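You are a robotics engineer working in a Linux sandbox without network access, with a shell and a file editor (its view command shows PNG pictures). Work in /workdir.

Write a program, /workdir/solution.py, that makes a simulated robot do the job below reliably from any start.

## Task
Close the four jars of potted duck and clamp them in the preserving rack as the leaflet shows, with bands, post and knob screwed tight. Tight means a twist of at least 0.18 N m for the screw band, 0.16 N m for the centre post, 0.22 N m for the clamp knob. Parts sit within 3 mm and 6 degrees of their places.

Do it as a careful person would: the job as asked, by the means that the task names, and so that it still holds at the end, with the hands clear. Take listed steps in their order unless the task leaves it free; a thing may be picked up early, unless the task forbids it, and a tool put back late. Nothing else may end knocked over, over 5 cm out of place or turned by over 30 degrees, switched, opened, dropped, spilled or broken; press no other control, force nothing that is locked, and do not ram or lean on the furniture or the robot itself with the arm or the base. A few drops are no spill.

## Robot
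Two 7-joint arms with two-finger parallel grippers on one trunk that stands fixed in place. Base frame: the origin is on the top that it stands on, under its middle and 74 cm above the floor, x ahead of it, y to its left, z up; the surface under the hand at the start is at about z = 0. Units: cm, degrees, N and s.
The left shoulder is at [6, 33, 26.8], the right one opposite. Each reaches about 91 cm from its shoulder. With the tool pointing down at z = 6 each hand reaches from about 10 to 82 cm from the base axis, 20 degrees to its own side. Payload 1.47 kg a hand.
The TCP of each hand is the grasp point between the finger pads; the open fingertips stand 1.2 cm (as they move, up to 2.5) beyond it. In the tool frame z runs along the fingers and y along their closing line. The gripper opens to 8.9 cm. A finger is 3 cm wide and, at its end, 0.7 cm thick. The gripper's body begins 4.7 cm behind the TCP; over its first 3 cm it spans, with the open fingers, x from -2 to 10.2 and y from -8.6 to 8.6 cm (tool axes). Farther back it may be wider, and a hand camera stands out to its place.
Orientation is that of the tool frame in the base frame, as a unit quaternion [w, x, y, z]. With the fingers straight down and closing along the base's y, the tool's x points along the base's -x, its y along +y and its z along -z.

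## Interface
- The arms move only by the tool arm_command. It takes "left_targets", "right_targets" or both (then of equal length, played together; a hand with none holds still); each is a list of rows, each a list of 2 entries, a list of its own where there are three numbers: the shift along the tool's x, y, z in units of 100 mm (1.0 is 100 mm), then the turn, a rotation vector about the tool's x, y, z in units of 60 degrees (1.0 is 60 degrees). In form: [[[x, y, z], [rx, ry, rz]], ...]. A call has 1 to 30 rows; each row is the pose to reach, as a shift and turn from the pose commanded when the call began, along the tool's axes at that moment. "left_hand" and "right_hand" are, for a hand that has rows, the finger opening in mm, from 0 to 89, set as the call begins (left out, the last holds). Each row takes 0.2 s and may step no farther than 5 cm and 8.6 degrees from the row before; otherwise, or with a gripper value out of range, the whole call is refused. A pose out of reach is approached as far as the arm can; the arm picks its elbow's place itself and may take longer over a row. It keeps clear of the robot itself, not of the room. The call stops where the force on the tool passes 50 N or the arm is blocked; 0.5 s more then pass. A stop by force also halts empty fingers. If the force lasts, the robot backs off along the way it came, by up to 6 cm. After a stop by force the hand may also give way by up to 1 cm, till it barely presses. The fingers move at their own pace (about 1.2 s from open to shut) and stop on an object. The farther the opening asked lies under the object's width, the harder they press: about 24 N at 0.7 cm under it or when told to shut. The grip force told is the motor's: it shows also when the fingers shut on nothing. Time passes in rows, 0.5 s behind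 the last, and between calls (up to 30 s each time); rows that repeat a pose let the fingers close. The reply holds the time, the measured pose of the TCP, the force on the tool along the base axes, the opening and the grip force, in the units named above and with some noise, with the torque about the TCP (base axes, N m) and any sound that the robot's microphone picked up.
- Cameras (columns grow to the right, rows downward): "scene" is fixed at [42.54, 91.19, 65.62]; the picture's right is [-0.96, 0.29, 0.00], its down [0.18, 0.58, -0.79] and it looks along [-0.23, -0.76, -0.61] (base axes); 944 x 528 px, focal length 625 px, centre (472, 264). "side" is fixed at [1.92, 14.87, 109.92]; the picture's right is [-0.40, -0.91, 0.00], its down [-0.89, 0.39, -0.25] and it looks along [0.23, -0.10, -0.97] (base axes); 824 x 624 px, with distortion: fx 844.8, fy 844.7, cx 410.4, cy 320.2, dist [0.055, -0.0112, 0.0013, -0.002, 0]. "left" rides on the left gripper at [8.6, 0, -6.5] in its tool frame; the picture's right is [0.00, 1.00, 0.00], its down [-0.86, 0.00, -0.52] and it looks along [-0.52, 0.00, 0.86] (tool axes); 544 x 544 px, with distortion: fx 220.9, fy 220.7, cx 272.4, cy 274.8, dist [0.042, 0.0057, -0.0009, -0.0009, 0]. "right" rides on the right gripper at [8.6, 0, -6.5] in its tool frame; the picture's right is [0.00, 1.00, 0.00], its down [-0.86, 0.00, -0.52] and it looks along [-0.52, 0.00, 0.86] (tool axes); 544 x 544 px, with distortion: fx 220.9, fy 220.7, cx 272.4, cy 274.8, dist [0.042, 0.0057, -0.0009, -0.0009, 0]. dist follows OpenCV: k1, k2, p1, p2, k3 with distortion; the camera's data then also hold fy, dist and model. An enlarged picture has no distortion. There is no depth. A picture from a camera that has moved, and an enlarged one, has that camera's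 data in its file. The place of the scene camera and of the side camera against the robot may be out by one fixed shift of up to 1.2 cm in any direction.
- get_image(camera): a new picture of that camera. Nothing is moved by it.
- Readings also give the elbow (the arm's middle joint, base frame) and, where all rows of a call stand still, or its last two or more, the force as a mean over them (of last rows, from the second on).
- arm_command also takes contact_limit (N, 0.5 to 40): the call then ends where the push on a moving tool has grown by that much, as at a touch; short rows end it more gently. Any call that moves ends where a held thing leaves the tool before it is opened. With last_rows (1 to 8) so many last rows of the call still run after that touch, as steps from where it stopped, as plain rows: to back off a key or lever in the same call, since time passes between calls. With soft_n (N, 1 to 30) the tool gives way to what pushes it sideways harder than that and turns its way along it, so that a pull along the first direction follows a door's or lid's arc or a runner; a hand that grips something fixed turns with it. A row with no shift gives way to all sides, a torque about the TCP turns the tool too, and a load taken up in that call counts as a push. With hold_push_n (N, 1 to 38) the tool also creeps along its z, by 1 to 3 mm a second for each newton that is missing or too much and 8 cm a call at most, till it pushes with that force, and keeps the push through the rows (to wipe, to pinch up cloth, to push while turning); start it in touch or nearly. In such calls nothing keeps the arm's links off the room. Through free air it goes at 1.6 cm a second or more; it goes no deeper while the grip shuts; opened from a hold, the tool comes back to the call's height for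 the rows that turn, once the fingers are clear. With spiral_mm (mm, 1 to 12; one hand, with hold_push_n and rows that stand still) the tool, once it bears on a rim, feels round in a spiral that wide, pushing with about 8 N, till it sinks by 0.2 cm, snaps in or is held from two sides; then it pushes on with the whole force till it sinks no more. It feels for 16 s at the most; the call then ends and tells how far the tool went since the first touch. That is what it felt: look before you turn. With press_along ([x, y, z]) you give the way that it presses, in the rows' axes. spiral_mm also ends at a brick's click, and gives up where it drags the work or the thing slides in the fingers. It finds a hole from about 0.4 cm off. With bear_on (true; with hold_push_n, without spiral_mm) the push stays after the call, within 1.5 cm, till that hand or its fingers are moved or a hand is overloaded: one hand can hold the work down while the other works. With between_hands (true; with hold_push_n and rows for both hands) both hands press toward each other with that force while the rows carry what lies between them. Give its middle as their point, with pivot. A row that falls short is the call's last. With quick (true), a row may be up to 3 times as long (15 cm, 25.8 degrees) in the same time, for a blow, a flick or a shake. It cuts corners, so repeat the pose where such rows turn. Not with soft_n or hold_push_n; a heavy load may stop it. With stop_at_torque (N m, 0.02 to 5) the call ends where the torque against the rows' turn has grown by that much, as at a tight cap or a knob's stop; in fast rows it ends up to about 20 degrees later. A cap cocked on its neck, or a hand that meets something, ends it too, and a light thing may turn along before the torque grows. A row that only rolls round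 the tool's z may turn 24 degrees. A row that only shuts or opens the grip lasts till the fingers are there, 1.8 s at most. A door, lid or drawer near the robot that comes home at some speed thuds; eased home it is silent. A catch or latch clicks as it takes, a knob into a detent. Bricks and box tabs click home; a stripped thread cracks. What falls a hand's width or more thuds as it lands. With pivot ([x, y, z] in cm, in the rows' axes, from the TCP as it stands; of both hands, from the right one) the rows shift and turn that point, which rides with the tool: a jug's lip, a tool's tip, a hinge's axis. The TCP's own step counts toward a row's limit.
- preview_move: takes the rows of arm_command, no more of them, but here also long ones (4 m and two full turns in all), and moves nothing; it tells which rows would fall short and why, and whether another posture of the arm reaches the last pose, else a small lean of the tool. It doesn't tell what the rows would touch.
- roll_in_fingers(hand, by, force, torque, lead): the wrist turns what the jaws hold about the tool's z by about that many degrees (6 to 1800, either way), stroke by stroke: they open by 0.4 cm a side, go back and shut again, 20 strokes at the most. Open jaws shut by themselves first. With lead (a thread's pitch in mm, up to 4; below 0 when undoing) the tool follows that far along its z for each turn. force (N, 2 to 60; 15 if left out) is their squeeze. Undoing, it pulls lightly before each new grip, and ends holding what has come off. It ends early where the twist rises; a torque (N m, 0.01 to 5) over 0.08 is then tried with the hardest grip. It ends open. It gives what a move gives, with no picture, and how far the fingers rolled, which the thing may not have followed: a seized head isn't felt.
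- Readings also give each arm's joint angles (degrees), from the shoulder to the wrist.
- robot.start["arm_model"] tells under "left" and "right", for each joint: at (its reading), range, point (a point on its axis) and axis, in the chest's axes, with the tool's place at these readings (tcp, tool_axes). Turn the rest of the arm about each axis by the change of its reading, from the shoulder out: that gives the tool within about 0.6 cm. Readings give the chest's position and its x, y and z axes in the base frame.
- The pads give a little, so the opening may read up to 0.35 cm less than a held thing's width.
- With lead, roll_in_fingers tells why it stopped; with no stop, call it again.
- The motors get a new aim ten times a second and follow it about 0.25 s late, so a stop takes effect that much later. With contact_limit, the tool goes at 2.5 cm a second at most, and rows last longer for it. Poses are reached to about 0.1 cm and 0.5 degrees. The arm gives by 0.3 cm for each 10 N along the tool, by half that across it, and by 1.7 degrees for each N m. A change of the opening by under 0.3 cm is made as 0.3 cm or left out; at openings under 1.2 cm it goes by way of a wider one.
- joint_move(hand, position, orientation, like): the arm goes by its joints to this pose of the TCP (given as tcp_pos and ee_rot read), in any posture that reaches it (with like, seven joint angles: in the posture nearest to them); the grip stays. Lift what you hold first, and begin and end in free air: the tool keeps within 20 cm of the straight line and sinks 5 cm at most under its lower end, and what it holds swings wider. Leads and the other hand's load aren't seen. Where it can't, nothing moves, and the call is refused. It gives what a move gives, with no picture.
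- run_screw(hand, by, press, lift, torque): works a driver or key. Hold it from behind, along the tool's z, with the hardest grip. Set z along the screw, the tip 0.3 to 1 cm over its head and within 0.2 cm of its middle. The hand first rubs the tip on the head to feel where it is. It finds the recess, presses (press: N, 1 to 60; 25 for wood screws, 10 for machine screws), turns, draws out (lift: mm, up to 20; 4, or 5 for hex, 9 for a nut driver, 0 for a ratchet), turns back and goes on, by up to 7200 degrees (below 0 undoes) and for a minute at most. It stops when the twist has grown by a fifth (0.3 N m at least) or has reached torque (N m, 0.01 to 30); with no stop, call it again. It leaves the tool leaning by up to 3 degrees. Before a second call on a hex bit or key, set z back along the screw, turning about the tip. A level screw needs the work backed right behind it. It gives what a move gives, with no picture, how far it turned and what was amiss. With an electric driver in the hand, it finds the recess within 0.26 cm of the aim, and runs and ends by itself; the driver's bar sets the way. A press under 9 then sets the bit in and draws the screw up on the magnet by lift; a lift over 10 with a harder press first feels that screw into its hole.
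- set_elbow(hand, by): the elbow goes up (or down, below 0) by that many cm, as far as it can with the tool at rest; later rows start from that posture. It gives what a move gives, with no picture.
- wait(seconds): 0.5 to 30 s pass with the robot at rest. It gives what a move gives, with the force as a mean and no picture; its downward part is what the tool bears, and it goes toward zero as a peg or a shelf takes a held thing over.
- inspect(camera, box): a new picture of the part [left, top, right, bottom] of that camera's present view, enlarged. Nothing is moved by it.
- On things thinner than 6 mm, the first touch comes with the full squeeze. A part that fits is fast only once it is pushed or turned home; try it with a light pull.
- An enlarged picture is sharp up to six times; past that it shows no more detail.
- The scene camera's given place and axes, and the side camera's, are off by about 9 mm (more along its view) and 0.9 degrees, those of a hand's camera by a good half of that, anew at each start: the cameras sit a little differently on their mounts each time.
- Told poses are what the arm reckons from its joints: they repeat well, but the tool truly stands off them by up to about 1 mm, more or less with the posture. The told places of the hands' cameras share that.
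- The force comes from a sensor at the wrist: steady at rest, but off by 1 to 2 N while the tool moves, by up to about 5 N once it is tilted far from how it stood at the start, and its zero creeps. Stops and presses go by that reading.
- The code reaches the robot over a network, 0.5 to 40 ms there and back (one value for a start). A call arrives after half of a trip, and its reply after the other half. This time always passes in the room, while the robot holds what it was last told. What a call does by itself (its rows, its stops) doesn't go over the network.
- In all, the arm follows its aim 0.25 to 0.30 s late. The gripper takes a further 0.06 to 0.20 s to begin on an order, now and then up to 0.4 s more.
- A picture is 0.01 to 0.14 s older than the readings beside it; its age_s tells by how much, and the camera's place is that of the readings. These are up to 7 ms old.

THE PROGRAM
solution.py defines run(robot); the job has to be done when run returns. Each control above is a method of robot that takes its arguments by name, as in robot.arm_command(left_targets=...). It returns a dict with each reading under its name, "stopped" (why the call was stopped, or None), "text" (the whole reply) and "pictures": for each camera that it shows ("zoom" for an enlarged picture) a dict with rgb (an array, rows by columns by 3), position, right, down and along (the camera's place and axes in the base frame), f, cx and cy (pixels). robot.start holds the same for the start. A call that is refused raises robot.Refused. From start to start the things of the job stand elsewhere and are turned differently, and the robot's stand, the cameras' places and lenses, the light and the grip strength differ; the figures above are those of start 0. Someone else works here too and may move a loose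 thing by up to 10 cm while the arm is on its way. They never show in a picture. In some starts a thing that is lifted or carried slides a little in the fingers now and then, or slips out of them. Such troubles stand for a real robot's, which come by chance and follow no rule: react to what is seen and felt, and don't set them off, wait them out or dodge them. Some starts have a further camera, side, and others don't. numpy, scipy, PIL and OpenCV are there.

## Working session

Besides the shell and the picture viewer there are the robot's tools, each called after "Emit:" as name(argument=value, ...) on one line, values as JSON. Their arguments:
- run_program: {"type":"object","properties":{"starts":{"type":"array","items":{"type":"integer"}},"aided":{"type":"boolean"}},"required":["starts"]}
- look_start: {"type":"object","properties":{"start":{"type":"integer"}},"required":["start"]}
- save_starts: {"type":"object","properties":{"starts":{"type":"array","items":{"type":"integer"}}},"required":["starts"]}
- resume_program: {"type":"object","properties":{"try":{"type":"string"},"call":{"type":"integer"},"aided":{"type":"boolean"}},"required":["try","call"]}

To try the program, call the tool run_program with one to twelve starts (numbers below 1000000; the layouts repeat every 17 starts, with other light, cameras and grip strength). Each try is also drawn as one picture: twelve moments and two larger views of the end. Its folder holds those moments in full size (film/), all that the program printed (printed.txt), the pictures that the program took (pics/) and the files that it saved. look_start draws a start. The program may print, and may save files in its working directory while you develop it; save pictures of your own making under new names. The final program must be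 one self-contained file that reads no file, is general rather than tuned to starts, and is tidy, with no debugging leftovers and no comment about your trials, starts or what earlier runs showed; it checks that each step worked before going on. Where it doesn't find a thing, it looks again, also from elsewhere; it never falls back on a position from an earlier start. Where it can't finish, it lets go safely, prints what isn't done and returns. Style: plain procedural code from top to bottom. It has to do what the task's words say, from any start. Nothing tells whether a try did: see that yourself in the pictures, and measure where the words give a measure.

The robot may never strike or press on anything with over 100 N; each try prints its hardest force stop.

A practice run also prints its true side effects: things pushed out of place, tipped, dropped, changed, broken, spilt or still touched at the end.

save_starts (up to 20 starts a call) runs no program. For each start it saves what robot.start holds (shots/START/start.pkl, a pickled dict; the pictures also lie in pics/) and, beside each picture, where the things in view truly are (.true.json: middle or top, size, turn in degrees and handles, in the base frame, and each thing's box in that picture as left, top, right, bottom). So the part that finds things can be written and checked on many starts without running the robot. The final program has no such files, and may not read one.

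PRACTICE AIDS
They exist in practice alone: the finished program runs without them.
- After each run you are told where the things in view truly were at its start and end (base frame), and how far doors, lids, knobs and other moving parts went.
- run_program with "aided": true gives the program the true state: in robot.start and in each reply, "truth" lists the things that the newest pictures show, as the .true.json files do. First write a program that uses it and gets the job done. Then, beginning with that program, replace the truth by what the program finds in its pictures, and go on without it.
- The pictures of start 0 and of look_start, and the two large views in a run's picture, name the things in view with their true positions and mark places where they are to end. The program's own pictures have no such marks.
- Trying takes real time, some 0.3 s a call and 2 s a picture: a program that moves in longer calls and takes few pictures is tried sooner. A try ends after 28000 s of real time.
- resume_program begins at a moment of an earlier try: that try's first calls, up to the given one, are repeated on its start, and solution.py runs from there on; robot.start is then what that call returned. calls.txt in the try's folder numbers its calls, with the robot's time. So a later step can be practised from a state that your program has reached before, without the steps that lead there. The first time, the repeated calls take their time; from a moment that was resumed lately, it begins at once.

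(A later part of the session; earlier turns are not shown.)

```bash
cd /workdir && sed -n 1,520p dev/main.py
```

```text
"""Closes four jars of potted duck and clamps them in the preserving rack.

Lengths are in cm and angles in degrees. A pose is a 4 x 4 matrix; a part's own frame has its
origin in the middle of its underside and z along its axis.
"""
from itertools import islice

import cv2
import numpy as np
from numpy.linalg import inv, norm
from scipy.optimize import least_squares
from scipy.spatial.transform import Rotation

X, Y, Z = 0, 1, 2
OTHER = {"left": "right", "right": "left"}
SIDE = {"left": 1, "right": -1}

# The arms.
SHOULDER = {"left": np.array([6.0, 33.0, 26.8]), "right": np.array([6.0, -33.0, 26.8])}
JOINT_SIGN = {"left": np.array([-1, 1, -1, 1, -1, 1, -1]), "right": np.ones(7)}
JOINT_LOW = np.array([-171, -80, -171, 30, -171, -90, -170])
JOINT_HIGH = np.array([171, 114, 171, 177, 171, 174, 170])
UPPER_ARM = np.array([5.25, 0, 29.3])
FOREARM = np.array([-7.75, 0, 34.25])
WRIST = np.array([-7.6, 0, 24.7])
FLANGE = np.diag([-1.0, -1.0, 1.0])
HOVER = 22  # the height at which the tool travels
BLOCKED = 100  # the cost of a way that is not free
DETOUR = 18  # the cost of having to grip a part twice

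# The rack.
PLATE = 0.66
RINGS = [(4.3, 4.3), (-4.3, 4.3), (-4.3, -4.3), (4.3, -4.3)]
HOLES = [(1.4 * i, 1.4 * j) for i in range(-6, 7) for j in range(-6, 7) if 1.2 < np.hypot(i, j) < 6.4]
CROSS_ARM = np.array([(0.3, 1.8), (4.88, 6.37), (6.37, 4.88), (1.8, 0.3)])
CROSS_EDGES = [[(*start * flip, 0.33), (*end * flip, 0.33)] for start, end in zip(CROSS_ARM, CROSS_ARM[1:])
               for flip in ((1, 1), (1, -1), (-1, 1), (-1, -1))]

# How things look. circles: (x, y, radius, height); lines: pairs of points; walls: (radius, low, high) of
# cylinders whose sides show; opaque: (x, y, inner radius, outer radius, low, high) of tubes that hide edges;
# face: (radius, height) of a ring on the top face, where the colour is taken; fallen: the look to an eye that
# is lower than the slope given with it. SEAL is the ring on which a lid's rubber shows from below.
LOOKS = {
    "rack": dict(
        circles=[(0, 0, 9.75, PLATE)] + [(x, y, r, 2.06) for x, y in RINGS for r in (2.86, 2.98)]
        + [(x, y, 0.17, PLATE) for x, y in HOLES],
        opaque=[(x, y, 2.69, 2.98, PLATE, 2) for x, y in RINGS], face=(9.3, PLATE)),
    "leaflet": dict(
        lines=[[(0, -21.4, 0.2), (0, 21.4, 0.2)]] + [[(0, y, 0.2), (6, y, 9)] for y in (-21.4, 0, 21.4)],
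        face=(0, 0)),
    "cross": dict(
        circles=[(0, 0, 0.33, 1.8), (0, 0, 1.68, 1.75)], lines=CROSS_EDGES,
        opaque=[(0, 0, -1, 1.68, 0, 1.75)], face=(1.0, 1.8)),
    "knob": dict(
        circles=[(0, 0, 0.32, 2.1), (0, 0, 1.85, 2.1), (0, 0, 1.87, 0.7)],
        walls=[(1.86, 0.7, 2.1)], opaque=[(0, 0, -1, 1.85, 0.7, 2.1)], face=(1.1, 2.1),
        fallen=dict(
            circles=[(0, 0, 0.42, 0), (0, 0, 0.86, 0), (0, 0, 0.89, 0.68), (0, 0, 1.86, 0.68), (0, 0, 1.86, 2.1)],
            walls=[(1.86, 0.7, 2.1)], opaque=[(0, 0, -1, 1.85, 0.7, 2.1), (0, 0, -1, 0.86, 0, 0.7)], slope=0)),
    "band": dict(
        circles=[(0, 0, 1.576, 2.1), (0, 0, 2.548, 2.04), (0, 0, 2.55, 0.08)], walls=[(2.545, 0, 2)],
        opaque=[(0, 0, 1.58, 2.5, 1.8, 2.04), (0, 0, 2.25, 2.54, 0, 2)], face=(2.05, 2.1),
        fallen=dict(
            circles=[(0, 0, 2.52, 0), (0, 0, 2.4, 0), (0, 0, 2.29, 0.13), (0, 0, 1.578, 1.87), (0, 0, 2.548, 2.04)],
            walls=[(2.545, 0, 2)], opaque=[(0, 0, 1.58, 2.5, 1.9, 2.04), (0, 0, 2.3, 2.54, 0.1, 2)], slope=0)),
    "jar": dict(
        circles=[(0, 0, 1.92, 6.2), (0, 0, 1.94, 7.2), (0, 0, 2.245, 7.2), (0, 0, 2.245, 5.8),
                 (0, 0, 2.45, 4.92), (0, 0, 2.6, 0.15)], walls=[(2.59, 0.3, 5.2)],
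        opaque=[(0, 0, -1, 2.44, 0, 4.92), (0, 0, -1, 2.24, 4.92, 5.8), (0, 0, -1, 1.92, 5.8, 6.2)],
        face=(1.2, 5.8),
        fallen=dict(
            circles=[(0, 0, 2.24, 7.2), (0, 0, 1.92, 6.2), (0, 0, 2.42, 4.8), (0, 0, 2.34, 0.4), (0, 0, 2.6, 0.15)],
            walls=[(2.6, 0.3, 5.2), (2.4, 0.5, 4.8), (2.245, 5.9, 7.1)],
            opaque=[(0, 0, -1, 2.35, 0.4, 4.8), (0, 0, -1, 2.2, 4.8, 5.5), (0, 0, -1, 1.92, 5.5, 6.2)], slope=0.8)),
    "lid": dict(
        circles=[(0, 0, 2.217, 1.25), (0, 0, 2.235, 0.8), (0, 0, 1.868, 0.8), (0, 0, 1.75, 0),
                 (0, 0, 2.25, 0.64)],
        opaque=[(0, 0, 1.8, 2.25, 0, 0.78)], face=(1.0, 1.3),
        fallen=dict(
            circles=[(0, 0, 1.74, 0), (0, 0, 1.88, 0.62), (0, 0, 2.25, 0.62), (0, 0, 2.22, 1.25)],
            opaque=[(0, 0, -1, 2.24, 0.64, 1.25), (0, 0, -1, 1.86, 0.15, 0.62)], slope=0)),
    "post": dict(
        circles=[(0, 0, 1.21, 8), (0, 0, 0.2, 11), (0, 0, 0.29, 8), (0, 0, 1.245, 5.1), (0, 0, 0.91, 1.45),
                 (0, 0, 0.9, 0)], walls=[(0.9, 0, 5.1), (1.245, 5.1, 8), (0.29, 8, 11)],
        opaque=[(0, 0, -1, 0.9, 0, 5.1), (0, 0, -1, 1.22, 5.1, 8), (0, 0, -1, 0.29, 8, 10.9)], face=(0.8, 8)),
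}
SEAL = (2.06, 0.62)

# How parts are handled. body: (radius, low, high) of the cylinders that they fill; width and at: the width
# and the height at which they are gripped; bite: how far the fingertips reach past that; slant: the steepest
# grip; entry and rest: how far over its final place a part first meets its seat, and how far over it it
# rests before it is screwed; tight: the twist asked for (N m); sure: the score that a picture has to give.
PARTS = {
    "rack": dict(count=1, body=[(9.8, 0, 0.7)], sure=0.45),
    "post": dict(count=1, body=[(1.25, 0, 8), (0.3, 8, 11)], width=2.5, at=6.4, bite=1.2, slant=90,
                 entry=1.45, rest=0.4, tight=0.16, sure=0.55),
    "jar": dict(count=4, body=[(2.6, 0, 7.2)], width=5.2, at=4.4, bite=1.6, slant=72, entry=1.45, rest=0, sure=0.5),
    "lid": dict(count=4, body=[(2.25, 0, 1.3)], width=4.5, at=1, bite=0.5, slant=45, entry=0.65, rest=0, sure=0.55),
    "band": dict(count=4, body=[(2.55, 0, 2.1)], width=5.1, at=1.3, bite=1, slant=30,
                 entry=1.85, rest=0.55, tight=0.18, sure=0.65),
    "cross": dict(count=1, body=[(8, 0, 0.5), (1.7, 0, 1.8)], width=3.4, at=1.2, bite=0.55, slant=20,
                  entry=2.9, rest=0, sure=0.6),
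    "knob": dict(count=1, body=[(1.9, 0, 2.1)], width=3.8, at=1.4, bite=1, slant=30,
                 entry=1.1, rest=0.7, tight=0.22, sure=0.6),
    "leaflet": dict(count=1, body=[], sure=0.55),
}
PITCHES = [0] + [sign * pitch for pitch in (10, 20, 30, 45, 60, 72, 90, 115, 135, 150, 165) for sign in (1, -1)] + [180]
MEETING = (38, 0, 27)  # where a part that lay upside down passes from hand to hand
STROKE = 30  # the longest turn in one grip when tightening
HEAVY = 7  # a lift that takes more than this (N) has caught on something
DIRECTIONS = 12  # edges in pictures are sorted into so many directions

rig = {}  # the robot, its latest readings, its cameras' mounts and what its hands hold
things = []  # all that has been found, each with its kind, its pose and how far the work on it has got


# ---------------------------------------------------------------- poses

def spin(axis, degrees):
    """Rotation matrices about a coordinate axis."""
    angle = np.radians(degrees)
    i, j = (axis + 1) % 3, (axis + 2) % 3
    matrix = np.zeros(np.shape(angle) + (3, 3))
    matrix[..., axis, axis] = 1
    matrix[..., i, i] = matrix[..., j, j] = np.cos(angle)
    matrix[..., j, i] = np.sin(angle)
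    matrix[..., i, j] = -np.sin(angle)
    return matrix


def frame(position=(0, 0, 0), rotation=np.eye(3)):
    position = np.asarray(position, float)
    pose = np.zeros(np.broadcast_shapes(position.shape[:-1], rotation.shape[:-2]) + (4, 4))
    pose[..., :3, :3], pose[..., :3, 3], pose[..., 3, 3] = rotation, position, 1
    return pose


def up(distance):
    return frame([0, 0, distance])


def turned(degrees, axis=Z):
    return frame(rotation=spin(axis, degrees))


def pointing(position, yaw, pitch=0):
    """A tool pose with the fingers down, the camera toward yaw and the fingers swung that way by pitch."""
    return frame(position, spin(Z, yaw) @ spin(X, 180) @ spin(Y, pitch))


def nudge(steps):
    """Poses from shifts and rotation vectors."""
    steps = np.asarray(steps, float)
    return frame(steps[..., :3], Rotation.from_rotvec(steps[..., 3:], degrees=True).as_matrix())


def as_step(pose):
    return np.r_[pose[:3, 3], Rotation.from_matrix(pose[:3, :3]).as_rotvec(degrees=True)]


def apart(pose, other, distance, angle):
    """Whether two poses differ by more than a distance or an angle."""
    step = as_step(inv(pose) @ other)
    return norm(step[:3]) > distance or norm(step[3:]) > angle


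def carry(pose, points):
    return points @ np.swapaxes(pose[..., :3, :3], -1, -2) + pose[..., None, :3, 3]


def lean(pose):
    """The angle between a pose's z and the vertical."""
    return np.degrees(np.arccos(np.clip(pose[..., Z, Z], -1, 1)))


def bearing(origin, target):
    return np.degrees(np.arctan2(target[Y] - origin[Y], target[X] - origin[X]))


def askew(pose):
    """The least angle by which a pose has to be tipped to stand upright, lie flat or stand on its head."""
    return (45 - lean(pose)) % 90 - 45


def levelled(pose):
    heading = spin(Z, bearing((0, 0), pose[:3, Z]))
    return frame(pose[:3, 3], heading @ spin(Y, askew(pose)) @ heading.T @ pose[:3, :3])


def centre_of(kind, pose):
    return (pose @ up(PARTS[kind]["body"][-1][2] / 2))[..., :3, 3]


def top(thing):
    return carry(thing["pose"], np.array([[0, 0, LOOKS[thing["kind"]]["face"][1]]]))[0]


# ---------------------------------------------------------------- the arms' geometry

def forward(hand, joints):
    """The tool's pose and the balls (x, y, z, radius) that fill the arm, from its joint angles."""
    joints = np.asarray(joints) * JOINT_SIGN[hand]
    links = [spin(Z, joints[..., 0])]
    for k in range(1, 7):
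        links.append(links[-1] @ spin(Y if k % 2 else Z, joints[..., k]))
    elbow = SHOULDER[hand] + links[2] @ UPPER_ARM
    wrist = elbow + links[3] @ FOREARM
    centres = [elbow, SHOULDER[hand] + links[2] @ [0, 0, 21], wrist, wrist + links[5] @ [-7.6, 0, 3]]
    centres += [elbow + links[3] @ [-7.75, 0, length] for length in (5, 12, 19, 26)]
    centres = np.stack(centres, -2)
    radii = np.broadcast_to([7, 6, 6, 4.8, 5, 5, 5, 5.5], centres.shape[:-1])
    return frame(wrist + links[5] @ WRIST, links[6] @ FLANGE), np.concatenate([centres, radii[..., None]], -1)


def postures(hand, pose):
    """All the joint angles, in steps of the last joint, that bring the tool to a pose."""
    q7 = np.tile(np.arange(-170, 170, 1.5), 4)
    wrist_branch, shoulder_branch = np.repeat([[1, 1, -1, -1], [1, -1, 1, -1]], len(q7) // 4, axis=1)
    link6 = pose[:3, :3] @ FLANGE @ spin(Z, -q7)
    span = pose[:3, 3] - link6 @ WRIST - SHOULDER[hand]
    upper, fore = norm(UPPER_ARM), norm(FOREARM)
    straight = np.arccos(UPPER_ARM @ FOREARM / (upper * fore))
    with np.errstate(invalid="ignore"):
        q4 = np.degrees(straight + np.arccos(((span ** 2).sum(1) - upper ** 2 - fore ** 2) / (2 * upper * fore)))
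        span4 = spin(Y, -q4) @ UPPER_ARM + FOREARM
        span6 = np.einsum("nji,nj->ni", link6, span)
        sin5 = -span6[:, Y] / span4[:, X]
        cos5 = wrist_branch * np.sqrt(1 - sin5 ** 2)
    q5 = np.degrees(np.arctan2(sin5, cos5))
    q6 = np.degrees(np.arctan2(span4[:, X] * cos5, span4[:, Z]) - np.arctan2(span6[:, X], span6[:, Z]))
    q6 = (q6 + 180) % 360 - 180
    link3 = link6 @ spin(Y, -q6) @ spin(Z, -q5) @ spin(Y, -q4)
    q2 = shoulder_branch * np.degrees(np.arccos(np.clip(link3[:, Z, Z], -1, 1)))
    q1 = np.degrees(np.arctan2(shoulder_branch * link3[:, Y, Z], shoulder_branch * link3[:, X, Z]))
    q3 = np.degrees(np.arctan2(shoulder_branch * link3[:, Z, Y], -shoulder_branch * link3[:, Z, X]))
    joints = np.stack([q1, q2, q3, q4, q5, q6, q7], 1) * JOINT_SIGN[hand]
    return joints[((joints > JOINT_LOW) & (joints < JOINT_HIGH)).all(1)]


def finger_length(gap):
    """How far the fingertips stand beyond the TCP at an opening."""
    return np.sqrt(5.5 ** 2 - (gap / 2 - 0.9) ** 2) - 3.0


def gripper(gap):
    """The balls that fill the gripper, in the tool's frame."""
    half, tip = gap / 2, finger_length(gap)
    finger = [(x, half + 0.35, tip - 0.4, 0.4) for x in (-1.1, 0, 1.1)]
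    finger += [(x, half + out, tip - back, out) for x in (-0.85, 0.85) for out, back in ((0.55, 1.6), (0.7, 3))]
    finger += [(0, half + 1.4, tip - 4.3, 1.1), (0, half + 2.2, -3.8, 1.2), (0, half + 3, -5.6, 1.4),
               (0, 4.6, -7.5, 1.7), (0, 2.5, -6.6, 2.2), (0, 1.5, -9.5, 3.1), (-3.6, 0.8, -9.2, 1.7)]
    body = [(0, 0, -6.6, 2.2), (0, 0, -13, 3.9), (0, 0, -17, 4.2), (8.6, 0, -6.7, 1.8), (6, 0, -8.5, 1.2)]
    return np.array(finger + [(x, -y, z, r) for x, y, z, r in finger] + body)


def placed(poses, balls):
    """Balls carried to each of the poses."""
    centres = carry(poses, balls[:, :3])
    return np.concatenate([centres, np.broadcast_to(balls[:, 3:], centres.shape[:-1] + (1,))], -1)


# ---------------------------------------------------------------- keeping clear

def obstacles(hand, skip=(), other_joints=None):
    """What an arm must keep clear of, as poses and sizes (half x, half y, radius, low, high, rounding)."""
    blocks = [(frame(), (200, 200, 0, -9, 0, 0)), (frame([78, 0, 0]), (10, 200, 0, 0, 200, 0)),
              (frame(), (0, 0, 2.2, 0, 150, 0)), (frame(), (0, 0, 5, 0, 10, 0)),
              (frame([-2.5, 0, 0]), (10.5, 3, 0, 9.5, 14, 0))]
    for shoulder in SHOULDER.values():
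        base = frame([*shoulder[:2], 0])
        blocks += [(base, (0, 0, 6.4, 0, 2, 0)), (base, (0, 0, 5, 0, 20, 0)), (base, (0, 0, 7.5, 20, 34, 0))]
    for thing in things:
        if thing["kind"] == "leaflet":
            blocks.append((thing["pose"] @ turned(34, Y) @ frame([5, 0, 0]), (5, 21.5, 0, 0, 31, 0)))
        elif not any(thing is skipped for skipped in skip):
            blocks += [(thing["pose"], (0, 0, *body, 0)) for body in PARTS[thing["kind"]]["body"]]
        if thing["kind"] == "rack":
            blocks += [(thing["pose"] @ frame([x, y, 0]), (0, 0, 3, 0, 2.1, 0)) for x, y in RINGS]
    other_tool, other_arm = forward(OTHER[hand], rig["parked"][OTHER[hand]] if other_joints is None else other_joints)
    upper_arm = np.linspace([*SHOULDER[OTHER[hand]], 14], [*other_arm[0, :3], 12], 4)
    for ball in np.r_[upper_arm, other_arm[2:] + (0, 0, 0, 1.5), placed(other_tool, gripper(5.2))]:
        blocks.append((frame(ball[:3]), (0, 0, 0, 0, 0, ball[3])))
    return inv(np.array([pose for pose, _ in blocks])), np.array([size for _, size in blocks], float)


def crowding(balls, around, margin):
    """A cost for each set of balls that grows as they come within the margin of obstacles."""
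    frames, sizes = around
    sets = len(balls)
    balls = balls.reshape(-1, 4)
    local, sizes = carry(frames, balls[:, :3]), sizes[:, None]
    flat = norm(np.maximum(np.abs(local[..., :2]) - sizes[..., :2], 0), axis=-1) - sizes[..., 2]
    tall = np.maximum(sizes[..., 3] - local[..., Z], local[..., Z] - sizes[..., 4])
    room = np.hypot(np.maximum(flat, 0), np.maximum(tall, 0)) - sizes[..., 5] - balls[:, 3]
    room = room.reshape(len(frames), sets, -1).min(2)
    closeness = np.clip(1 - room / margin, 0, 2) ** 2
    return 4 * closeness.max(0) + closeness.sum(0) + BLOCKED * (room.min(0) < -0.1)


def strain(hand, joints, around):
    """A cost for each posture: low with the elbow up, the joints off their limits and the arm in the clear."""
    poses, balls = forward(hand, joints)
    slack = np.minimum(joints - JOINT_LOW, JOINT_HIGH - joints)
    aside = joints[:, 0] * JOINT_SIGN[hand][0] - bearing(SHOULDER[hand], poses[0, :3, 3])
    return (0.015 * (np.abs(joints[:, 2]) + np.abs(joints[:, 4]) + np.abs(aside)) + 6 * (joints[:, 5] < 10)
            + 3 * (np.clip(1 - slack / 18, 0, 1) ** 2).sum(1) + crowding(balls, around, 5))


def hovering(pose):
    raised = pose.copy()
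    raised[..., Z, 3] = np.maximum(pose[..., Z, 3], HOVER)
    return raised


def best_way(hand, ways, gap, around, bias=0, roll=0, limit=BLOCKED):
    """Chooses among ways, each a list of tool poses from a hover inward.

    Returns the cost, the index of the way and the joint angles along it. With roll, the last joint has
    to be able to turn that far clockwise.
    """
    ways = np.asarray(ways)
    costs = bias + crowding(placed(ways, gripper(gap)), around, 2)
    best = (limit, None, None)
    for index in np.argsort(costs):
        if costs[index] >= best[0]:
            break
        inner, outer = postures(hand, ways[index, -1]), postures(hand, ways[index, 0])
        inner = inner[np.abs(inner[:, 6] + JOINT_SIGN[hand][6] * roll) < JOINT_HIGH[6] - 10 * (roll > 0)]
        if len(inner) and len(outer):
            change = norm(inner[:, None] - outer, axis=2)
            outer = outer[change.argmin(1)]
            total = (costs[index] + strain(hand, inner, around) + 0.5 * strain(hand, outer, around)
                     + BLOCKED * (change.min(1) > 90))
            k = total.argmin()
            if total[k] < best[0]:
                best = (total[k], index, (outer[k], inner[k]))
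    return best


def route(hand, target):
    """The postures to pass on the way to a target posture."""
    start = np.array(rig["now"][hand + "_joint angles"])
    around = obstacles(hand, other_joints=rig["now"][OTHER[hand] + "_joint angles"])
    balls = gripper(rig["now"][hand + "_finger_gap"])
    if rig["held"][hand]:
        part, grip = rig["held"][hand]
        load = [(0, 0, height, radius) for radius, low, high in PARTS[part["kind"]]["body"] for height in (low, high)]
        balls = np.concatenate([balls, placed(inv(grip), np.array(load))])
    halfway = forward(hand, (start + target) / 2)[0]
    middle = forward(hand, np.array([start, target]))[0][:, :3, 3].mean(0)
    routes = [[start, target]]
    for x, z in ((middle[X], middle[Z] + 3), (middle[X] + 8, middle[Z] + 3), (36, 30), (30, 38)):
        options = postures(hand, frame([x, middle[Y], z], halfway[:3, :3]))
        if len(options):
            routes.append([start, options[norm(options - (start + target) / 2, axis=1).argmin()], target])
    costs = []
    for stops in routes:
        poses, arm = forward(hand, np.linspace(stops[:-1], stops[1:], 13))
        tips = poses[..., :3, 3]
        bulge = norm(tips - np.linspace(tips[0], tips[-1], 13), axis=-1).max()
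        costs.append(len(stops) + 20 * (bulge > 17) + crowding(arm[None], around, 4)[0]
                     + crowding(placed(poses, balls)[None], around, 4)[0])
    return routes[int(np.argmin(costs))][1:]


# ---------------------------------------------------------------- moving

def order(control, **arguments):
    """Calls one of the robot's moving controls and returns why it stopped, if it did."""
    rig["now"] = getattr(rig["robot"], control)(**arguments)
    return rig["now"]["stopped"]


def tool(hand):
    w, x, y, z = rig["now"][hand + "_ee_rot"]
    return frame(rig["now"][hand + "_tcp_pos"], Rotation.from_quat([x, y, z, w]).as_matrix())


def steer(hand, steps, **options):
    """Moves the tool through steps, each a shift and a rotation vector from its present aim."""
    rows = [[(step[:3] / 10).tolist(), (step[3:] / 60).tolist()] for step in np.asarray(steps, float)]
    return order("arm_command", **{hand + "_targets": rows}, **options)


def glide(hand, goal, pace=3.5, **options):
    """Moves the tool to a pose in a straight line."""
    step = as_step(inv(tool(hand)) @ goal)
    count = int(min(max(norm(step[:3]) / pace, norm(step[3:]) / 7), 29)) + 1
    return steer(hand, np.linspace(0, 1, count + 1)[1:, None] * step, **options)


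def set_gap(hand, gap):
    """Drives the fingers to an opening and returns the one that they reach."""
    steer(hand, np.zeros((1, 6)), **{hand + "_hand": round(10 * gap, 1)})
    return rig["now"][hand + "_finger_gap"]


def rise(hand):
    if tool(hand)[Z, 3] < HOVER - 2:
        glide(hand, hovering(tool(hand)))


def swing(hand, joints):
    """Moves an arm by its joints to a posture; tells whether it got there."""
    pose = forward(hand, joints)[0]
    x, y, z, w = Rotation.from_matrix(pose[:3, :3]).as_quat().tolist()
    return not order("joint_move", hand=hand, position=pose[:3, 3].tolist(), orientation=[w, x, y, z],
                     like=joints.tolist())


def lead(hand, joints):
    """Leads the tool along the way that it would swing to a posture; tells whether it got there."""
    way = forward(hand, np.linspace(rig["now"][hand + "_joint angles"], joints, 9))[0]
    return not any(glide(hand, pose) or apart(tool(hand), pose, 2, 8) for pose in way[1:])


def travel(hand, joints):
    """Takes an arm through free air to a posture; tells whether it got there.

    Where a swing is refused, the tool first goes a little way out into the open.
    """
    rise(hand)
    if np.abs(joints - rig["now"][hand + "_joint angles"]).max() < 4:
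        return True
    for move in (swing, swing, lead):
        try:
            return all(move(hand, stop) for stop in route(hand, joints))
        except rig["robot"].Refused:
            outward = np.array([36, 16 * SIDE[hand], HOVER + 4]) - tool(hand)[:3, 3]
            glide(hand, frame(8 * outward / max(norm(outward), 8)) @ tool(hand), 2)
    return False


def park(hand):
    return travel(hand, rig["parked"][hand])


def bring(hand, joints):
    """Parks the other arm and takes this one to a posture."""
    park(OTHER[hand])
    return travel(hand, joints)


def rest_posture(hand, pose):
    options = postures(hand, pose)
    return options[strain(hand, options, (inv(frame())[None], np.zeros((1, 6)))).argmin()]


# ---------------------------------------------------------------- pictures

def camera_pose(shot):
    return frame(shot["position"], np.stack([shot["right"], shot["down"], shot["along"]], 1))


def edge_distances(rgb):
    """For each direction of an edge, how far each pixel is from an edge that runs that way."""
    soft = cv2.GaussianBlur(np.sqrt(rgb.astype(np.float32) + 10), (0, 0), 1.3)
    across, down = cv2.Sobel(soft, -1, 1, 0), cv2.Sobel(soft, -1, 0, 1)
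    channel = np.argmax(across ** 2 + down ** 2, 2)[..., None]
    across, down = (200 * np.take_along_axis(slope, channel, 2)[..., 0] for slope in (across, down))
    floor = np.clip(2 * np.median(np.hypot(across, down)), 50, 120)
    edges = cv2.Canny(across.astype(np.int16), down.astype(np.int16), floor, 2 * floor, L2gradient=True) > 0
    direction = np.arctan2(across, -down) / np.pi * DIRECTIONS
    distances = np.zeros((DIRECTIONS,) + edges.shape, np.float16)
    for k in range(DIRECTIONS):
        alike = np.abs((direction - k + DIRECTIONS / 2) % DIRECTIONS - DIRECTIONS / 2) < 1.1
        distances[k] = np.minimum(cv2.distanceTransform((~(edges & alike)).astype(np.uint8), cv2.DIST_L2, 5), 250)
    return distances


def as_view(hand, shot):
    told = camera_pose(shot)
    return dict(pose=told @ rig["mount"][hand], tool=told @ inv(rig["lens"][hand]), rgb=shot["rgb"], f=shot["f"],
                centre=np.array([shot["cx"], shot["cy"]]), distances=edge_distances(shot["rgb"]))


def enlarged(hand, box):
    return rig["robot"].inspect(camera=hand, box=[int(edge) for edge in box])["pictures"]["zoom"]


def wide_view(hand):
    """One sharp picture of all that a hand's camera sees beyond the fingers, joined from six."""
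    focal, centre, rgb = 640, 820, np.zeros((1060, 1640, 3), np.uint8)
    for left in (0, 177, 354):
        for upper in (0, 160):
            shot = enlarged(hand, (left, upper, left + 190, upper + 190))
            scale = focal / shot["f"]
            shift = centre - scale * np.array([shot["cx"], shot["cy"]]) + (scale - 1) / 2
            cv2.warpAffine(shot["rgb"], np.c_[scale * np.eye(2), shift], rgb.shape[1::-1], rgb,
                           borderMode=cv2.BORDER_TRANSPARENT)
    return as_view(hand, dict(shot, rgb=rgb, f=focal, cx=centre, cy=centre))


def close_view(hand, kind, pose, margin=1.5):
    """An enlarged picture of the place where a thing is thought to be."""
    camera = rig["robot"].start["pictures"][hand]
    corners = [(x * (radius + margin), y * (radius + margin), height) for radius, low, high in PARTS[kind]["body"]
               for height in (low, high) for x, y in ((1, 0), (-1, 0), (0, 1), (0, -1))]
    seen = carry(inv(tool(hand) @ rig["lens"][hand] @ rig["mount"][hand]) @ pose, np.array(corners))
    rays = seen[:, :2] / np.maximum(seen[:, 2:], 1)
    distortion = 1 + 0.045 * np.minimum((rays ** 2).sum(1, keepdims=True), 2)
    at = rays * distortion * camera["f"] + (camera["cx"], camera["cy"])
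    size = camera["rgb"].shape[0]
    half = np.clip(np.ptp(at, axis=0).max() / 2, 46, size / 2)
    middle = np.clip((at.min(0) + at.max(0)) / 2, half, size - half)
    return as_view(hand, enlarged(hand, np.r_[middle - half, middle + half]))


def pixels(view, poses, points):
    seen = carry((inv(view["pose"]) @ poses).astype(np.float32), points.astype(np.float32))
    return seen[..., :2] / np.maximum(seen[..., 2:], 0.1) * np.float32(view["f"]) + view["centre"].astype(np.float32)


def outline(looks, eye):
    """Points and tangents of the edges that show to an eye in the thing's frame."""
    if "fallen" in looks and eye[Z] < looks["fallen"]["slope"] * norm(eye[:2]):
        looks = looks["fallen"]
    points, tangents = [], []
    for x, y, radius, height in looks.get("circles", []):
        angles = np.linspace(0, 2 * np.pi, int(min(4 + 16 * radius, 44)), endpoint=False) + 0.7 * height
```

```bash
cd /workdir && sed -n 520,1000p dev/main.py
```

```text
        angles = np.linspace(0, 2 * np.pi, int(min(4 + 16 * radius, 44)), endpoint=False) + 0.7 * height
        points.append(np.stack([x + radius * np.cos(angles), y + radius * np.sin(angles), 0 * angles + height], 1))
        tangents.append(np.stack([-np.sin(angles), np.cos(angles), 0 * angles], 1))
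    lines = list(looks.get("lines", []))
    for radius, low, high in looks.get("walls", []):
        if norm(eye[:2]) > 1.5 * radius:
            for angle in np.arctan2(eye[Y], eye[X]) + np.array([-1, 1]) * np.arccos(radius / norm(eye[:2])):
                lines.append([(radius * np.cos(angle), radius * np.sin(angle), height) for height in (low, high)])
    for start, end in np.array(lines):
        points.append(np.linspace(start, end, int(min(3 + 2.5 * norm(end - start), 42)))[1:-1])
        tangents.append(np.tile((end - start) / norm(end - start), (len(points[-1]), 1)))
    points, tangents = np.concatenate(points), np.concatenate(tangents)
    rays, shown = eye - points + 1e-6, np.ones(len(points), bool)
    for x, y, inner, outer, low, high in looks.get("opaque", []):
        reach = (np.linspace(low + 0.02, high - 0.02, 24)[:, None] - points[:, Z]) / rays[:, Z]
        radius = norm(points[:, :2] + reach[..., None] * rays[:, :2] - (x, y), axis=2)
        shown &= ~((reach > 0) & (reach < 1) & (radius > inner + 0.03) & (radius < outer - 0.03)).any(0)
    return points[shown], tangents[shown]


def support(view, poses, edges, slack):
    """For each pose, the share of an outline that lies on edges of the picture, within slack pixels."""
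    points, tangents = edges
    at = pixels(view, poses, points)
    course = pixels(view, poses, points + 0.05 * tangents) - at
    direction = np.rint(np.arctan2(course[..., 1], course[..., 0]) / np.pi * DIRECTIONS).astype(int) % DIRECTIONS
    height, width = view["rgb"].shape[:2]
    column, row = np.clip(at[..., 0], 0, width - 1).astype(int), np.clip(at[..., 1], 0, height - 1).astype(int)
    inside = (column > 0) & (column < width - 1) & (row > 0) & (row < height - 1)
    return (inside / (1 + (view["distances"][direction, row, column].astype(np.float32) / slack) ** 2)).mean(-1)


def fit(view, kind, pose, spread, tries=3, rounds=28):
    """The pose near a guess at which a thing's outline suits the picture best, and how well it does.

    spread tells how uncertain the guess is, as shifts of its top face and turns about it.
    """
    spread = np.maximum(spread, 1e-4)
    pivot = up(LOOKS[kind]["face"][1])
    scale = view["f"] / max((inv(view["pose"]) @ pose @ pivot)[Z, 3], 5)
    random = np.random.default_rng(0)
    results = []
    for attempt in range(tries):
        mean, cover, found = np.zeros(6), np.diag(spread ** 2), pose
        if attempt % 3 == 1:
            cover[3:5, 3:5] *= 0.01
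        coarse = max(spread[X] * scale * (0.2 if attempt % 3 == 2 else 0.5), 2)
        for k, slack in enumerate(np.geomspace(coarse, 1.5, rounds)):
            if k % 7 == 0:
                edges = outline(LOOKS[kind], (inv(found) @ view["pose"])[:3, 3])
            steps = random.multivariate_normal(mean, cover, 240, check_valid="ignore")
            scores = support(view, pose @ pivot @ nudge(steps) @ inv(pivot), edges, slack)
            scores -= 0.005 * ((steps / spread) ** 2).sum(1)
            best = steps[np.argsort(-scores)[:30]]
            cover = 0.3 * cover + 0.7 * (best - mean).T @ (best - mean) / len(best)
            mean = best.mean(0)
            found = pose @ pivot @ nudge(mean) @ inv(pivot)
        results.append((float(support(view, found, edges, 2)) - 0.005 * ((mean / spread) ** 2).sum(), attempt, found))
    score, _, found = max(results)
    return found, score


def colour_suits(view, kind, poses):
    """Whether the face that shows at each pose has the colour of that kind of thing."""
    kind = "seal" if kind == "lid" and (poses[..., Z, Z] < 0).all() else kind
    radius, height = SEAL if kind == "seal" else LOOKS[kind]["face"]
    if kind in ("band", "knob") and (np.abs(poses[..., Z, Z]) < 0.5).all():
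        radius, height = 1, PARTS[kind]["at"]
    ring = carry(turned(np.arange(0, 360, 45)), np.array([[radius, 0, height]]))[:, 0]
    at = pixels(view, poses, np.r_[ring, [[0, 0, height]]])
    at = np.clip(at, 0, np.array(view["rgb"].shape[1::-1]) - 1).astype(int)
    samples = view["rgb"][at[..., 1], at[..., 0]] + 1.0
    red, green, blue = np.moveaxis(np.median(samples[..., :-1, :], -2), -1, 0)
    hole = samples[..., -1, :].sum(-1) / (red + green + blue)
    grey = (green > 0.8 * red) & (green < 1.2 * red) & (blue > 0.75 * green)
    return {"jar": (green > 0.75 * red) & (blue < 0.86 * green) & (blue > 0.25 * green),
            "lid": (green > 0.9 * red) & (blue > 0.76 * green) & (green > 80),
            "seal": (green < 0.68 * red) & (blue < 0.45 * red),
            "band": (blue < 0.45 * green) | ((red > 235) & (hole < 0.8)),
            "knob": (green < 0.5 * red) | ((red > 200) & (green < 0.85 * red) & (blue > 0.85 * green)),
            "post": grey, "cross": grey}.get(kind, red > 0)


def doubt(kind, shift, tilt):
    tilt = min(tilt, 1) if kind in ("rack", "leaflet") else tilt
    return [shift, shift, shift, tilt, tilt, 3 * (kind in ("rack", "cross", "leaflet"))]


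def refit(view, kind, pose, shift):
    """Fits a thing that may be tilted, starting both from a guess and from that guess set level."""
    face = up(LOOKS[kind]["face"][1])
    guesses = (pose, levelled(pose @ face) @ inv(face))
    return max((fit(view, kind, guess, doubt(kind, shift, 10)) for guess in guesses), key=lambda each: each[1])


def candidates(view, kind, stances):
    """Poses that a thing of a kind may have in a wide view, each with its score.

    stances are the poses in which it may rest over a spot of the table.
    """
    looks = LOOKS[kind]
    keyed = kind in ("rack", "cross")
    rims = dict(circles=[circle for circle in looks["circles"] if circle[:2] == (0, 0)]) if keyed else looks
    xs, ys = np.arange(42 if kind == "leaflet" else -9, 66, 0.35), np.arange(-60, 84, 0.35)
    spots = np.stack(np.meshgrid(xs, ys, 0, indexing="ij"), -1)[:, :, 0]
    face = stances[0] @ up(looks["face"][1])
    at = pixels(view, up(face[Z, 3]), spots)
    inside = ((at > 5) & (at < np.array(view["rgb"].shape[1::-1]) - 5)).all(2)
    slack = 0.25 * view["f"] / (view["pose"] - face)[Z, 3]
    scores = np.zeros((len(stances),) + inside.shape, np.float32)
    for stance, plane in zip(stances, scores):
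        edges = [each[::2] for each in outline(rims, (inv(stance) @ up(50))[:3, 3])]
        plane[inside] = np.concatenate([support(view, poses, edges, slack) * colour_suits(view, kind, poses)
                                        for poses in np.array_split(frame(spots[inside]) @ stance, 30)])
    likeliest, scores = np.asarray(stances)[scores.argmax(0)], scores.max(0)
    peaks = (scores == cv2.dilate(scores, np.ones((9, 9)))) & (scores > 0.35)
    count = 1 if kind in ("rack", "leaflet") else PARTS[kind]["count"] + 8
    found = []
    for pose in (frame(spots[peaks]) @ likeliest[peaks])[np.argsort(-scores[peaks])[:count]]:
        poses = pose @ turned(np.arange(-45, 45, 3.0) if keyed else np.zeros(1))
        pose = poses[support(view, poses, outline(looks, (inv(pose) @ view["pose"])[:3, 3]), slack).argmax()]
        found.append(fit(view, kind, pose, doubt(kind, 0.6, 12), rounds=21))
    return sorted(found, key=lambda each: -each[1])


# ---------------------------------------------------------------- finding things

def known(kind, fitted=False):
    return [thing for thing in things if thing["kind"] == kind and thing["fitted"] == fitted]


def forget(*gone):
    things[:] = [thing for thing in things if not any(thing is each for each in gone)]


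def covers(view, thing, point):
    """Whether a point lies, in a view, in front of or behind a thing."""
    ray = point - view["pose"][:3, 3]
    body = PARTS[thing["kind"]]["body"]
    for radius, low, high in body[-1:] if thing["kind"] == "cross" else body:
        axis = carry(thing["pose"], np.linspace([0, 0, low], [0, 0, high], 6)) - view["pose"][:3, 3]
        if norm(np.cross(axis, ray / norm(ray)), axis=1).min() < radius + 0.3:
            return True
    return False


def printed(point):
    """Whether a point lies on or behind the leaflet, whose drawings look like the parts."""
    spots = [inv(leaflet["pose"]) @ np.r_[point, 1] for leaflet in known("leaflet")]
    return any(spot[X] > -0.5 and abs(spot[Y]) < 22 for spot in spots)


def new_thing(kind, pose, score):
    return dict(kind=kind, pose=pose, score=score, fitted=False, tight=False, lost=False, failures=[])


def look_around(hand, kinds):
    """Enters the things of these kinds that a hand's camera sees from where it is."""
    wide = wide_view(hand)
    for kind in kinds:
        for pose, score in candidates(wide, kind, [up(0 if kind in ("rack", "leaflet") else 0.45)]):
            thing = new_thing(kind, pose, score)
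            same = [each for each in things if each["kind"] == kind and norm(top(each) - top(thing)) < 3]
            hidden = kind != "rack" and any(covers(wide, each, top(thing)) for each in things
                                            if each["kind"] not in (kind, "rack") and each["score"] > score - 0.1)
            if score < 0.45 or hidden or any(each["fitted"] or each["score"] > 0.7 for each in same):
                continue
            if kind != "leaflet":
                if printed(top(thing)):
                    continue
                view = close_view(hand, kind, pose)
                thing["pose"], thing["score"] = refit(view, kind, pose, 0.4)
                if not colour_suits(view, kind, thing["pose"]) or abs(thing["pose"][Z, 3] - 0.5) > 2:
                    continue
            if thing["score"] > max([PARTS[kind]["sure"]] + [each["score"] for each in same]):
                forget(*same)
                things.append(thing)
        spare = PARTS[kind]["count"] - len(known(kind, fitted=True))
        forget(*sorted(known(kind), key=lambda each: -each["score"])[spare:])


def lookouts():
    """Tool poses that overlook the table: first from above, then from lower down and aslant."""
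    high = [("left", 16), ("left", 58), ("right", 2), ("right", -20)]
    low = [("left", 38, 30, 60), ("left", 32, 60, -40), ("right", 40, -18, -50), ("right", 22, -6, 20)]
    return ([(hand, pointing([23, y, 44], 0, 14)) for hand, y in high]
            + [(hand, pointing([x, y, 32], yaw, 5)) for hand, x, y, yaw in low])


def missing(kinds):
    return [kind for kind in kinds if len(known(kind)) + len(known(kind, fitted=True)) < PARTS[kind]["count"]]


def survey(kinds):
    """Looks from one place after another till all the things of these kinds are known."""
    for hand, pose in lookouts():
        if not missing(kinds):
            return
        if bring(hand, rest_posture(hand, pose)):
            look_around(hand, kinds)


def landings(kind):
    """Groups of stances in which a part may come to rest after a fall."""
    radius, height = PARTS[kind]["body"][0][0], PARTS[kind]["body"][-1][2]
    ways = [frame(), up(height) @ turned(180, Y)] if "fallen" in LOOKS[kind] else [frame()]
    levels = (0.7,) if kind in ("jar", "post") else (1, 7.8)
    lying = turned(np.arange(0, 360, 10)) @ up(radius + 0.5) @ turned(90, Y) @ up(-height / 2)
    return [[up(level) @ way] for level in levels for way in ways] + [lying] * (kind not in ("lid", "cross"))


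def perched(kind, pose):
    """Whether a part is too high up to lie on the table."""
    return centre_of(kind, pose)[Z] > PARTS[kind]["body"][-1][2] / 2 + 3.5


def entered(kind, pose):
    """Whether a part of a kind is already known to be at a pose."""
    return any(norm(centre_of(kind, thing["pose"]) - centre_of(kind, pose)) < 3
               for thing in things if thing["kind"] == kind)


def could_lie(hand, kind, pose):
    """Whether a lost part could be at a pose: in free room, low down unless a jar bears it, and not edge-on."""
    centre, height = centre_of(kind, pose), PARTS[kind]["body"][-1][2]
    jars = [norm((thing["pose"][:3, 3] - centre)[:2]) for thing in things if thing["kind"] == "jar"]
    crown = np.array([[[*centre[:2], centre[Z] + min(0.4 * height, 1), 0.2]]])
    eye = (inv(pose) @ tool(hand) @ rig["lens"][hand])[:3, 3]
    return (not entered(kind, pose) and crowding(crown, obstacles(hand), 1)[0] < BLOCKED
            and (not perched(kind, pose) or min(jars, default=9) < 4) and not printed(centre)
            and (kind != "lid" or abs(eye[Z]) > 0.45 * norm(eye)))


def look_for(hand, kind):
    """What a hand's camera sees that may be a lost part of a kind, however it lies."""
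    wide = wide_view(hand)
    hints = [hint for stances in landings(kind) for hint in candidates(wide, kind, stances)
             if hint[1] > 0.45 and could_lie(hand, kind, hint[0])]
    finds = []
    for guess, _ in sorted(hints, key=lambda hint: -hint[1])[:8]:
        view = close_view(hand, kind, guess)
        pose, score = refit(view, kind, guess, 0.5)
        if score > PARTS[kind]["sure"] and colour_suits(view, kind, pose) and could_lie(hand, kind, pose):
            likelihood = 0.07 * (lean(pose) > 120) - 0.12 * perched(kind, pose) - 0.003 * abs(askew(pose))
            finds.append(new_thing(kind, pose, score + likelihood))
    return finds


def enter(finds, least):
    """Enters the best finds that have more than a least score, for as long as parts are missing."""
    for find in sorted(finds, key=lambda each: -each["score"]):
        if find["score"] > least and missing([find["kind"]]) and not entered(find["kind"], find["pose"]):
            things.append(find)


def search(hand, kind):
    """Finds parts that have been moved or have fallen, looking from where a hand is and then from elsewhere.

    Those of the kind that lay on their side are looked for anew, since they may have rolled on.
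    """
    forget(*[thing for thing in known(kind) if 60 < lean(thing["pose"]) < 120])
    rise(hand)
    glide(hand, up(HOVER + 7 - tool(hand)[Z, 3]) @ tool(hand))
    finds = look_for(hand, kind)
    for hand, pose in lookouts():
        enter(finds, 0.72)
        if missing([kind]) and bring(hand, rest_posture(hand, pose)):
            finds += look_for(hand, kind)
    enter(finds, 0)


def calibrate(hand, rack):
    """Finds how a hand's camera truly sits on its mount, from views of the rack all round the tool's axis."""
    around = obstacles(hand)
    heading = bearing(SHOULDER[hand], rack["pose"][:3, 3])
    for pitch in (0, 20, 40):
        aim = pointing(rack["pose"][:3, 3], heading, pitch)
        poses = [aim @ turned(roll) @ frame([-aside, 0, -distance])
                 for roll, aside, distance in ((-135, 0, 17), (-45, 0, 22), (45, 0, 17), (135, 0, 22), (80, 6, 20))]
        plans = [best_way(hand, [[pose]], 8.9, around) for pose in poses]
        if all(cost < 15 for cost, _, _ in plans):
            break
    cameras, sights = [], []
    for _, _, joints in plans:
        if joints and bring(hand, joints[0]):
            view = close_view(hand, "rack", rack["pose"])
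            pose, score = fit(view, "rack", rack["pose"], [0.7, 0.7, 0.7, 1.5, 1.5, 2], rounds=35)
            if score > 0.55:
                cameras.append(view["pose"] @ inv(rig["mount"][hand]))
                sights.append(inv(view["pose"]) @ pose)
    if len(sights) < 4:
        return False
    corners = np.array([(x, y, PLATE) for x in (-7, 7) for y in (-7, 7)])

    def errors(step):
        points = carry(np.array(cameras) @ nudge(step) @ np.array(sights), corners)
        return np.r_[(points - points.mean(0)).ravel(), (points[..., Z] - PLATE).ravel(), 0.04 * step]

    solution = least_squares(errors, np.zeros(6), loss="soft_l1", f_scale=0.05)
    if np.abs(solution.fun).max() > 0.25:
        return False
    rig["mount"][hand] = nudge(solution.x)
    rack["pose"] = levelled(cameras[0] @ rig["mount"][hand] @ sights[0])
    rack["pose"][Z, 3] = 0
    return True


def take_stock():
    """Calibrates both hand cameras on the rack and finds all the parts."""
    for hand in SIDE:
        for _ in range(3):
            survey(["rack"])
            if missing(["rack"]):
                raise RuntimeError("the rack is not to be seen")
            if calibrate(hand, known("rack")[0]):
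                break
            forget(known("rack")[0])
        else:
            raise RuntimeError(f"the {hand} camera could not be calibrated")
    for hand, pose in lookouts()[:4]:
        if bring(hand, rest_posture(hand, pose)):
            look_around(hand, [kind for kind in LOOKS if kind != "rack"])
    survey(list(LOOKS))


# ---------------------------------------------------------------- taking hold

def grips(kind, pitch):
    """The tool poses, in a part's frame, that hold it at a pitch, as deep as the table under it allows."""
    part = PARTS[kind]
    from_below = min(part["bite"], part["body"][-1][2] - part["at"] - 0.15)
    bite = np.interp(abs(pitch), (0, 45, 90, 180), (part["bite"], part["bite"] / 2, 0.7, from_below))
    yaws = np.arange(0, 360, 90 if kind == "cross" else 15)
    return turned(yaws) @ pointing([0, 0, part["at"]], 0, pitch) @ up(bite - finger_length(part["width"]))


def steep(thing, grip):
    """Whether a grip is so far from a part's top that the hand could not set it in its place."""
    return 180 - lean(grip) > PARTS[thing["kind"]]["slant"] + 20


def standoff(kind):
    """From a grip back to where the fingertips are clear of the part."""
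    part = PARTS[kind]
    return up(part["at"] - part["bite"] - part["body"][-1][2] - 1.5)


def shunned(hand, thing, poses):
    """A cost for tool poses that are like those in which a hand has failed with a thing."""
    cost = np.zeros(len(poses))
    for failed in [pose for each, pose in thing["failures"] if each == hand]:
        angles = Rotation.from_matrix((inv(failed) @ poses)[:, :3, :3]).magnitude()
        cost += 1.5 + 5 * np.exp(-(angles / 0.6) ** 2)
    return cost


def fail(hand, thing, pose):
    thing["failures"].append((hand, pose))
    return False


def plan_hold(hand, thing, pitch, roll=0):
    """The best way for a hand to take hold of a thing at a pitch: its cost, the grip and the posture to start in."""
    kind = thing["kind"]
    holds = grips(kind, pitch)
    inner = thing["pose"] @ holds
    outer = inner @ standoff(kind)
    bias = 0.15 * min(abs(pitch), 180 - abs(pitch)) + shunned(hand, thing, inner)
    cost, index, joints = best_way(hand, np.stack([hovering(outer), outer, inner], 1), PARTS[kind]["width"] + 1.6,
                                   obstacles(hand, [thing]), bias, roll)
    return (cost, holds[index], joints[0]) if joints else (np.inf, None, None)


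def plan_release(hand, thing, grip, goal):
    """The best way to bring a held thing to a goal: its cost, the goal as turned for it and the posture to start in."""
    kind = thing["kind"]
    goals = goal @ turned(np.arange(0, 360, 90 if kind == "cross" else 15))
    ways = np.stack([hovering(goals @ grip), up(PARTS[kind]["entry"] + 1.5) @ goals @ grip, goals @ grip], 1)
    cost, index, joints = best_way(hand, ways, PARTS[kind]["width"] + 1.2, obstacles(hand, [thing]),
                                   shunned(hand, thing, ways[:, -1]))
    return (cost, goals[index], joints[0]) if joints else (np.inf, None, None)


def plan_passing(giver, thing, grip):
    """The best way to pass a held part to the other hand, which takes it from its top with the fingers crosswise.

    Returns the cost, the giver's posture, the taker's grip and the taker's posture to start in.
    """
    width, taker = PARTS[thing["kind"]]["width"], OTHER[giver]
    takes = np.array([take for take in grips(thing["kind"], 0) if abs(take[:3, Y] @ grip[:3, Y]) < 0.13])
    around = obstacles(giver, [thing])
    best = (np.inf, None, None, None)
    for tilt in (90, 60, 30, 0):
        poses = frame(MEETING) @ turned(SIDE[giver] * tilt, X) @ turned(np.arange(0, 360, 30))
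        for pose in poses[lean(poses @ grip) > 82]:
            cost, _, giving = best_way(giver, [[pose @ grip @ up(-8), pose @ grip]], width, around)
            if giving and cost < best[0]:
                more, index, taking = best_way(taker, np.stack([pose @ takes @ up(-9), pose @ takes], 1), width + 1.6,
                                               obstacles(taker, [thing], giving[1]))
                if taking and cost + more < best[0]:
                    best = (cost + more, giving[1], takes[index], taking[0])
    return best


def choose_hold(thing, goal):
    """The best hand, grip and starting posture for a thing that is to be carried to a goal, with their cost.

    Where no grip takes it straight there with ease, the grip may be one to pass it on or to set it down with.
    """
    best = (np.inf, None)
    for pitch in PITCHES:
        for hand in SIDE:
            if abs(pitch) <= PARTS[thing["kind"]]["slant"] and 0.15 * abs(pitch) < best[0] - 3:
                cost, grip, joints = plan_hold(hand, thing, pitch)
                if cost < best[0]:
                    cost += plan_release(hand, thing, grip, goal)[0]
                if cost < best[0]:
                    best = (cost, (hand, grip, joints))
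    if best[0] > DETOUR:
        for pitch in PITCHES:
            for hand in SIDE:
                cost, grip, joints = plan_hold(hand, thing, pitch)
                if cost + DETOUR < best[0] and steep(thing, grip):
                    cost += min(plan_passing(hand, thing, grip)[0], DETOUR)
                if cost + DETOUR < best[0]:
                    best = (cost + DETOUR, (hand, grip, joints))
    return best


def sight(hand, thing, tilt=False):
    """Measures anew where a thing stands, from close by; tells whether it is there."""
    kind = thing["kind"]
    view = close_view(hand, kind, thing["pose"])
    if tilt:
        pose, score = refit(view, kind, thing["pose"], 0.3)
    elif thing["fitted"] or kind == "rack":
        pose, score = fit(view, kind, thing["pose"], np.multiply(doubt(kind, 0.3, 0), [1, 1, 0.1, 0, 0, 0.3]))
    else:
        pose, score = fit(view, kind, thing["pose"], doubt(kind, 0.5, 0))
    if score > PARTS[kind]["sure"] - 0.15:
        thing["pose"] = pose
    return score > PARTS[kind]["sure"] - 0.15


def gripping(hand, kind):
    return -0.45 < rig["now"][hand + "_finger_gap"] - PARTS[kind]["width"] < 0.3


def close_in(hand, thing, grip):
    """Brings the open fingers from a hover round a thing, looking at it on the way; tells whether they got there."""
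    kind, planned = thing["kind"], thing["pose"] @ grip
    set_gap(hand, PARTS[kind]["width"] + 1.6)
    for near in (False, True):
        thing["lost"] = not sight(hand, thing, tilt=near and not thing["fitted"])
        if thing["lost"] or apart(planned, thing["pose"] @ grip, 1.5, 7):
            return False
        over = thing["pose"] @ grip @ standoff(kind)
        if glide(hand, over, 1, contact_limit=6) or apart(tool(hand), over, 1, 4):
            return fail(hand, thing, planned)
    glide(hand, thing["pose"] @ grip, 0.3, contact_limit=5)
    if apart(tool(hand), thing["pose"] @ grip, 0.35, 3):
        glide(hand, thing["pose"] @ grip @ standoff(kind), 1)
        return fail(hand, thing, planned)
    return True


def reach_for(hand, thing, grip, joints):
    return close_in(hand, thing, grip) if bring(hand, joints) else fail(hand, thing, thing["pose"] @ grip)


def let_go(hand, kind):
    """Opens the fingers and draws them back from a part."""
    set_gap(hand, PARTS[kind]["width"] + 1.2)
    rig["held"][hand] = None
    glide(hand, tool(hand) @ standoff(kind), 1)


def holding(hand):
    """Measures how the held part sits in the fingers; tells whether it is still there."""
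    thing, grip = rig["held"][hand]
    kind = thing["kind"]
```

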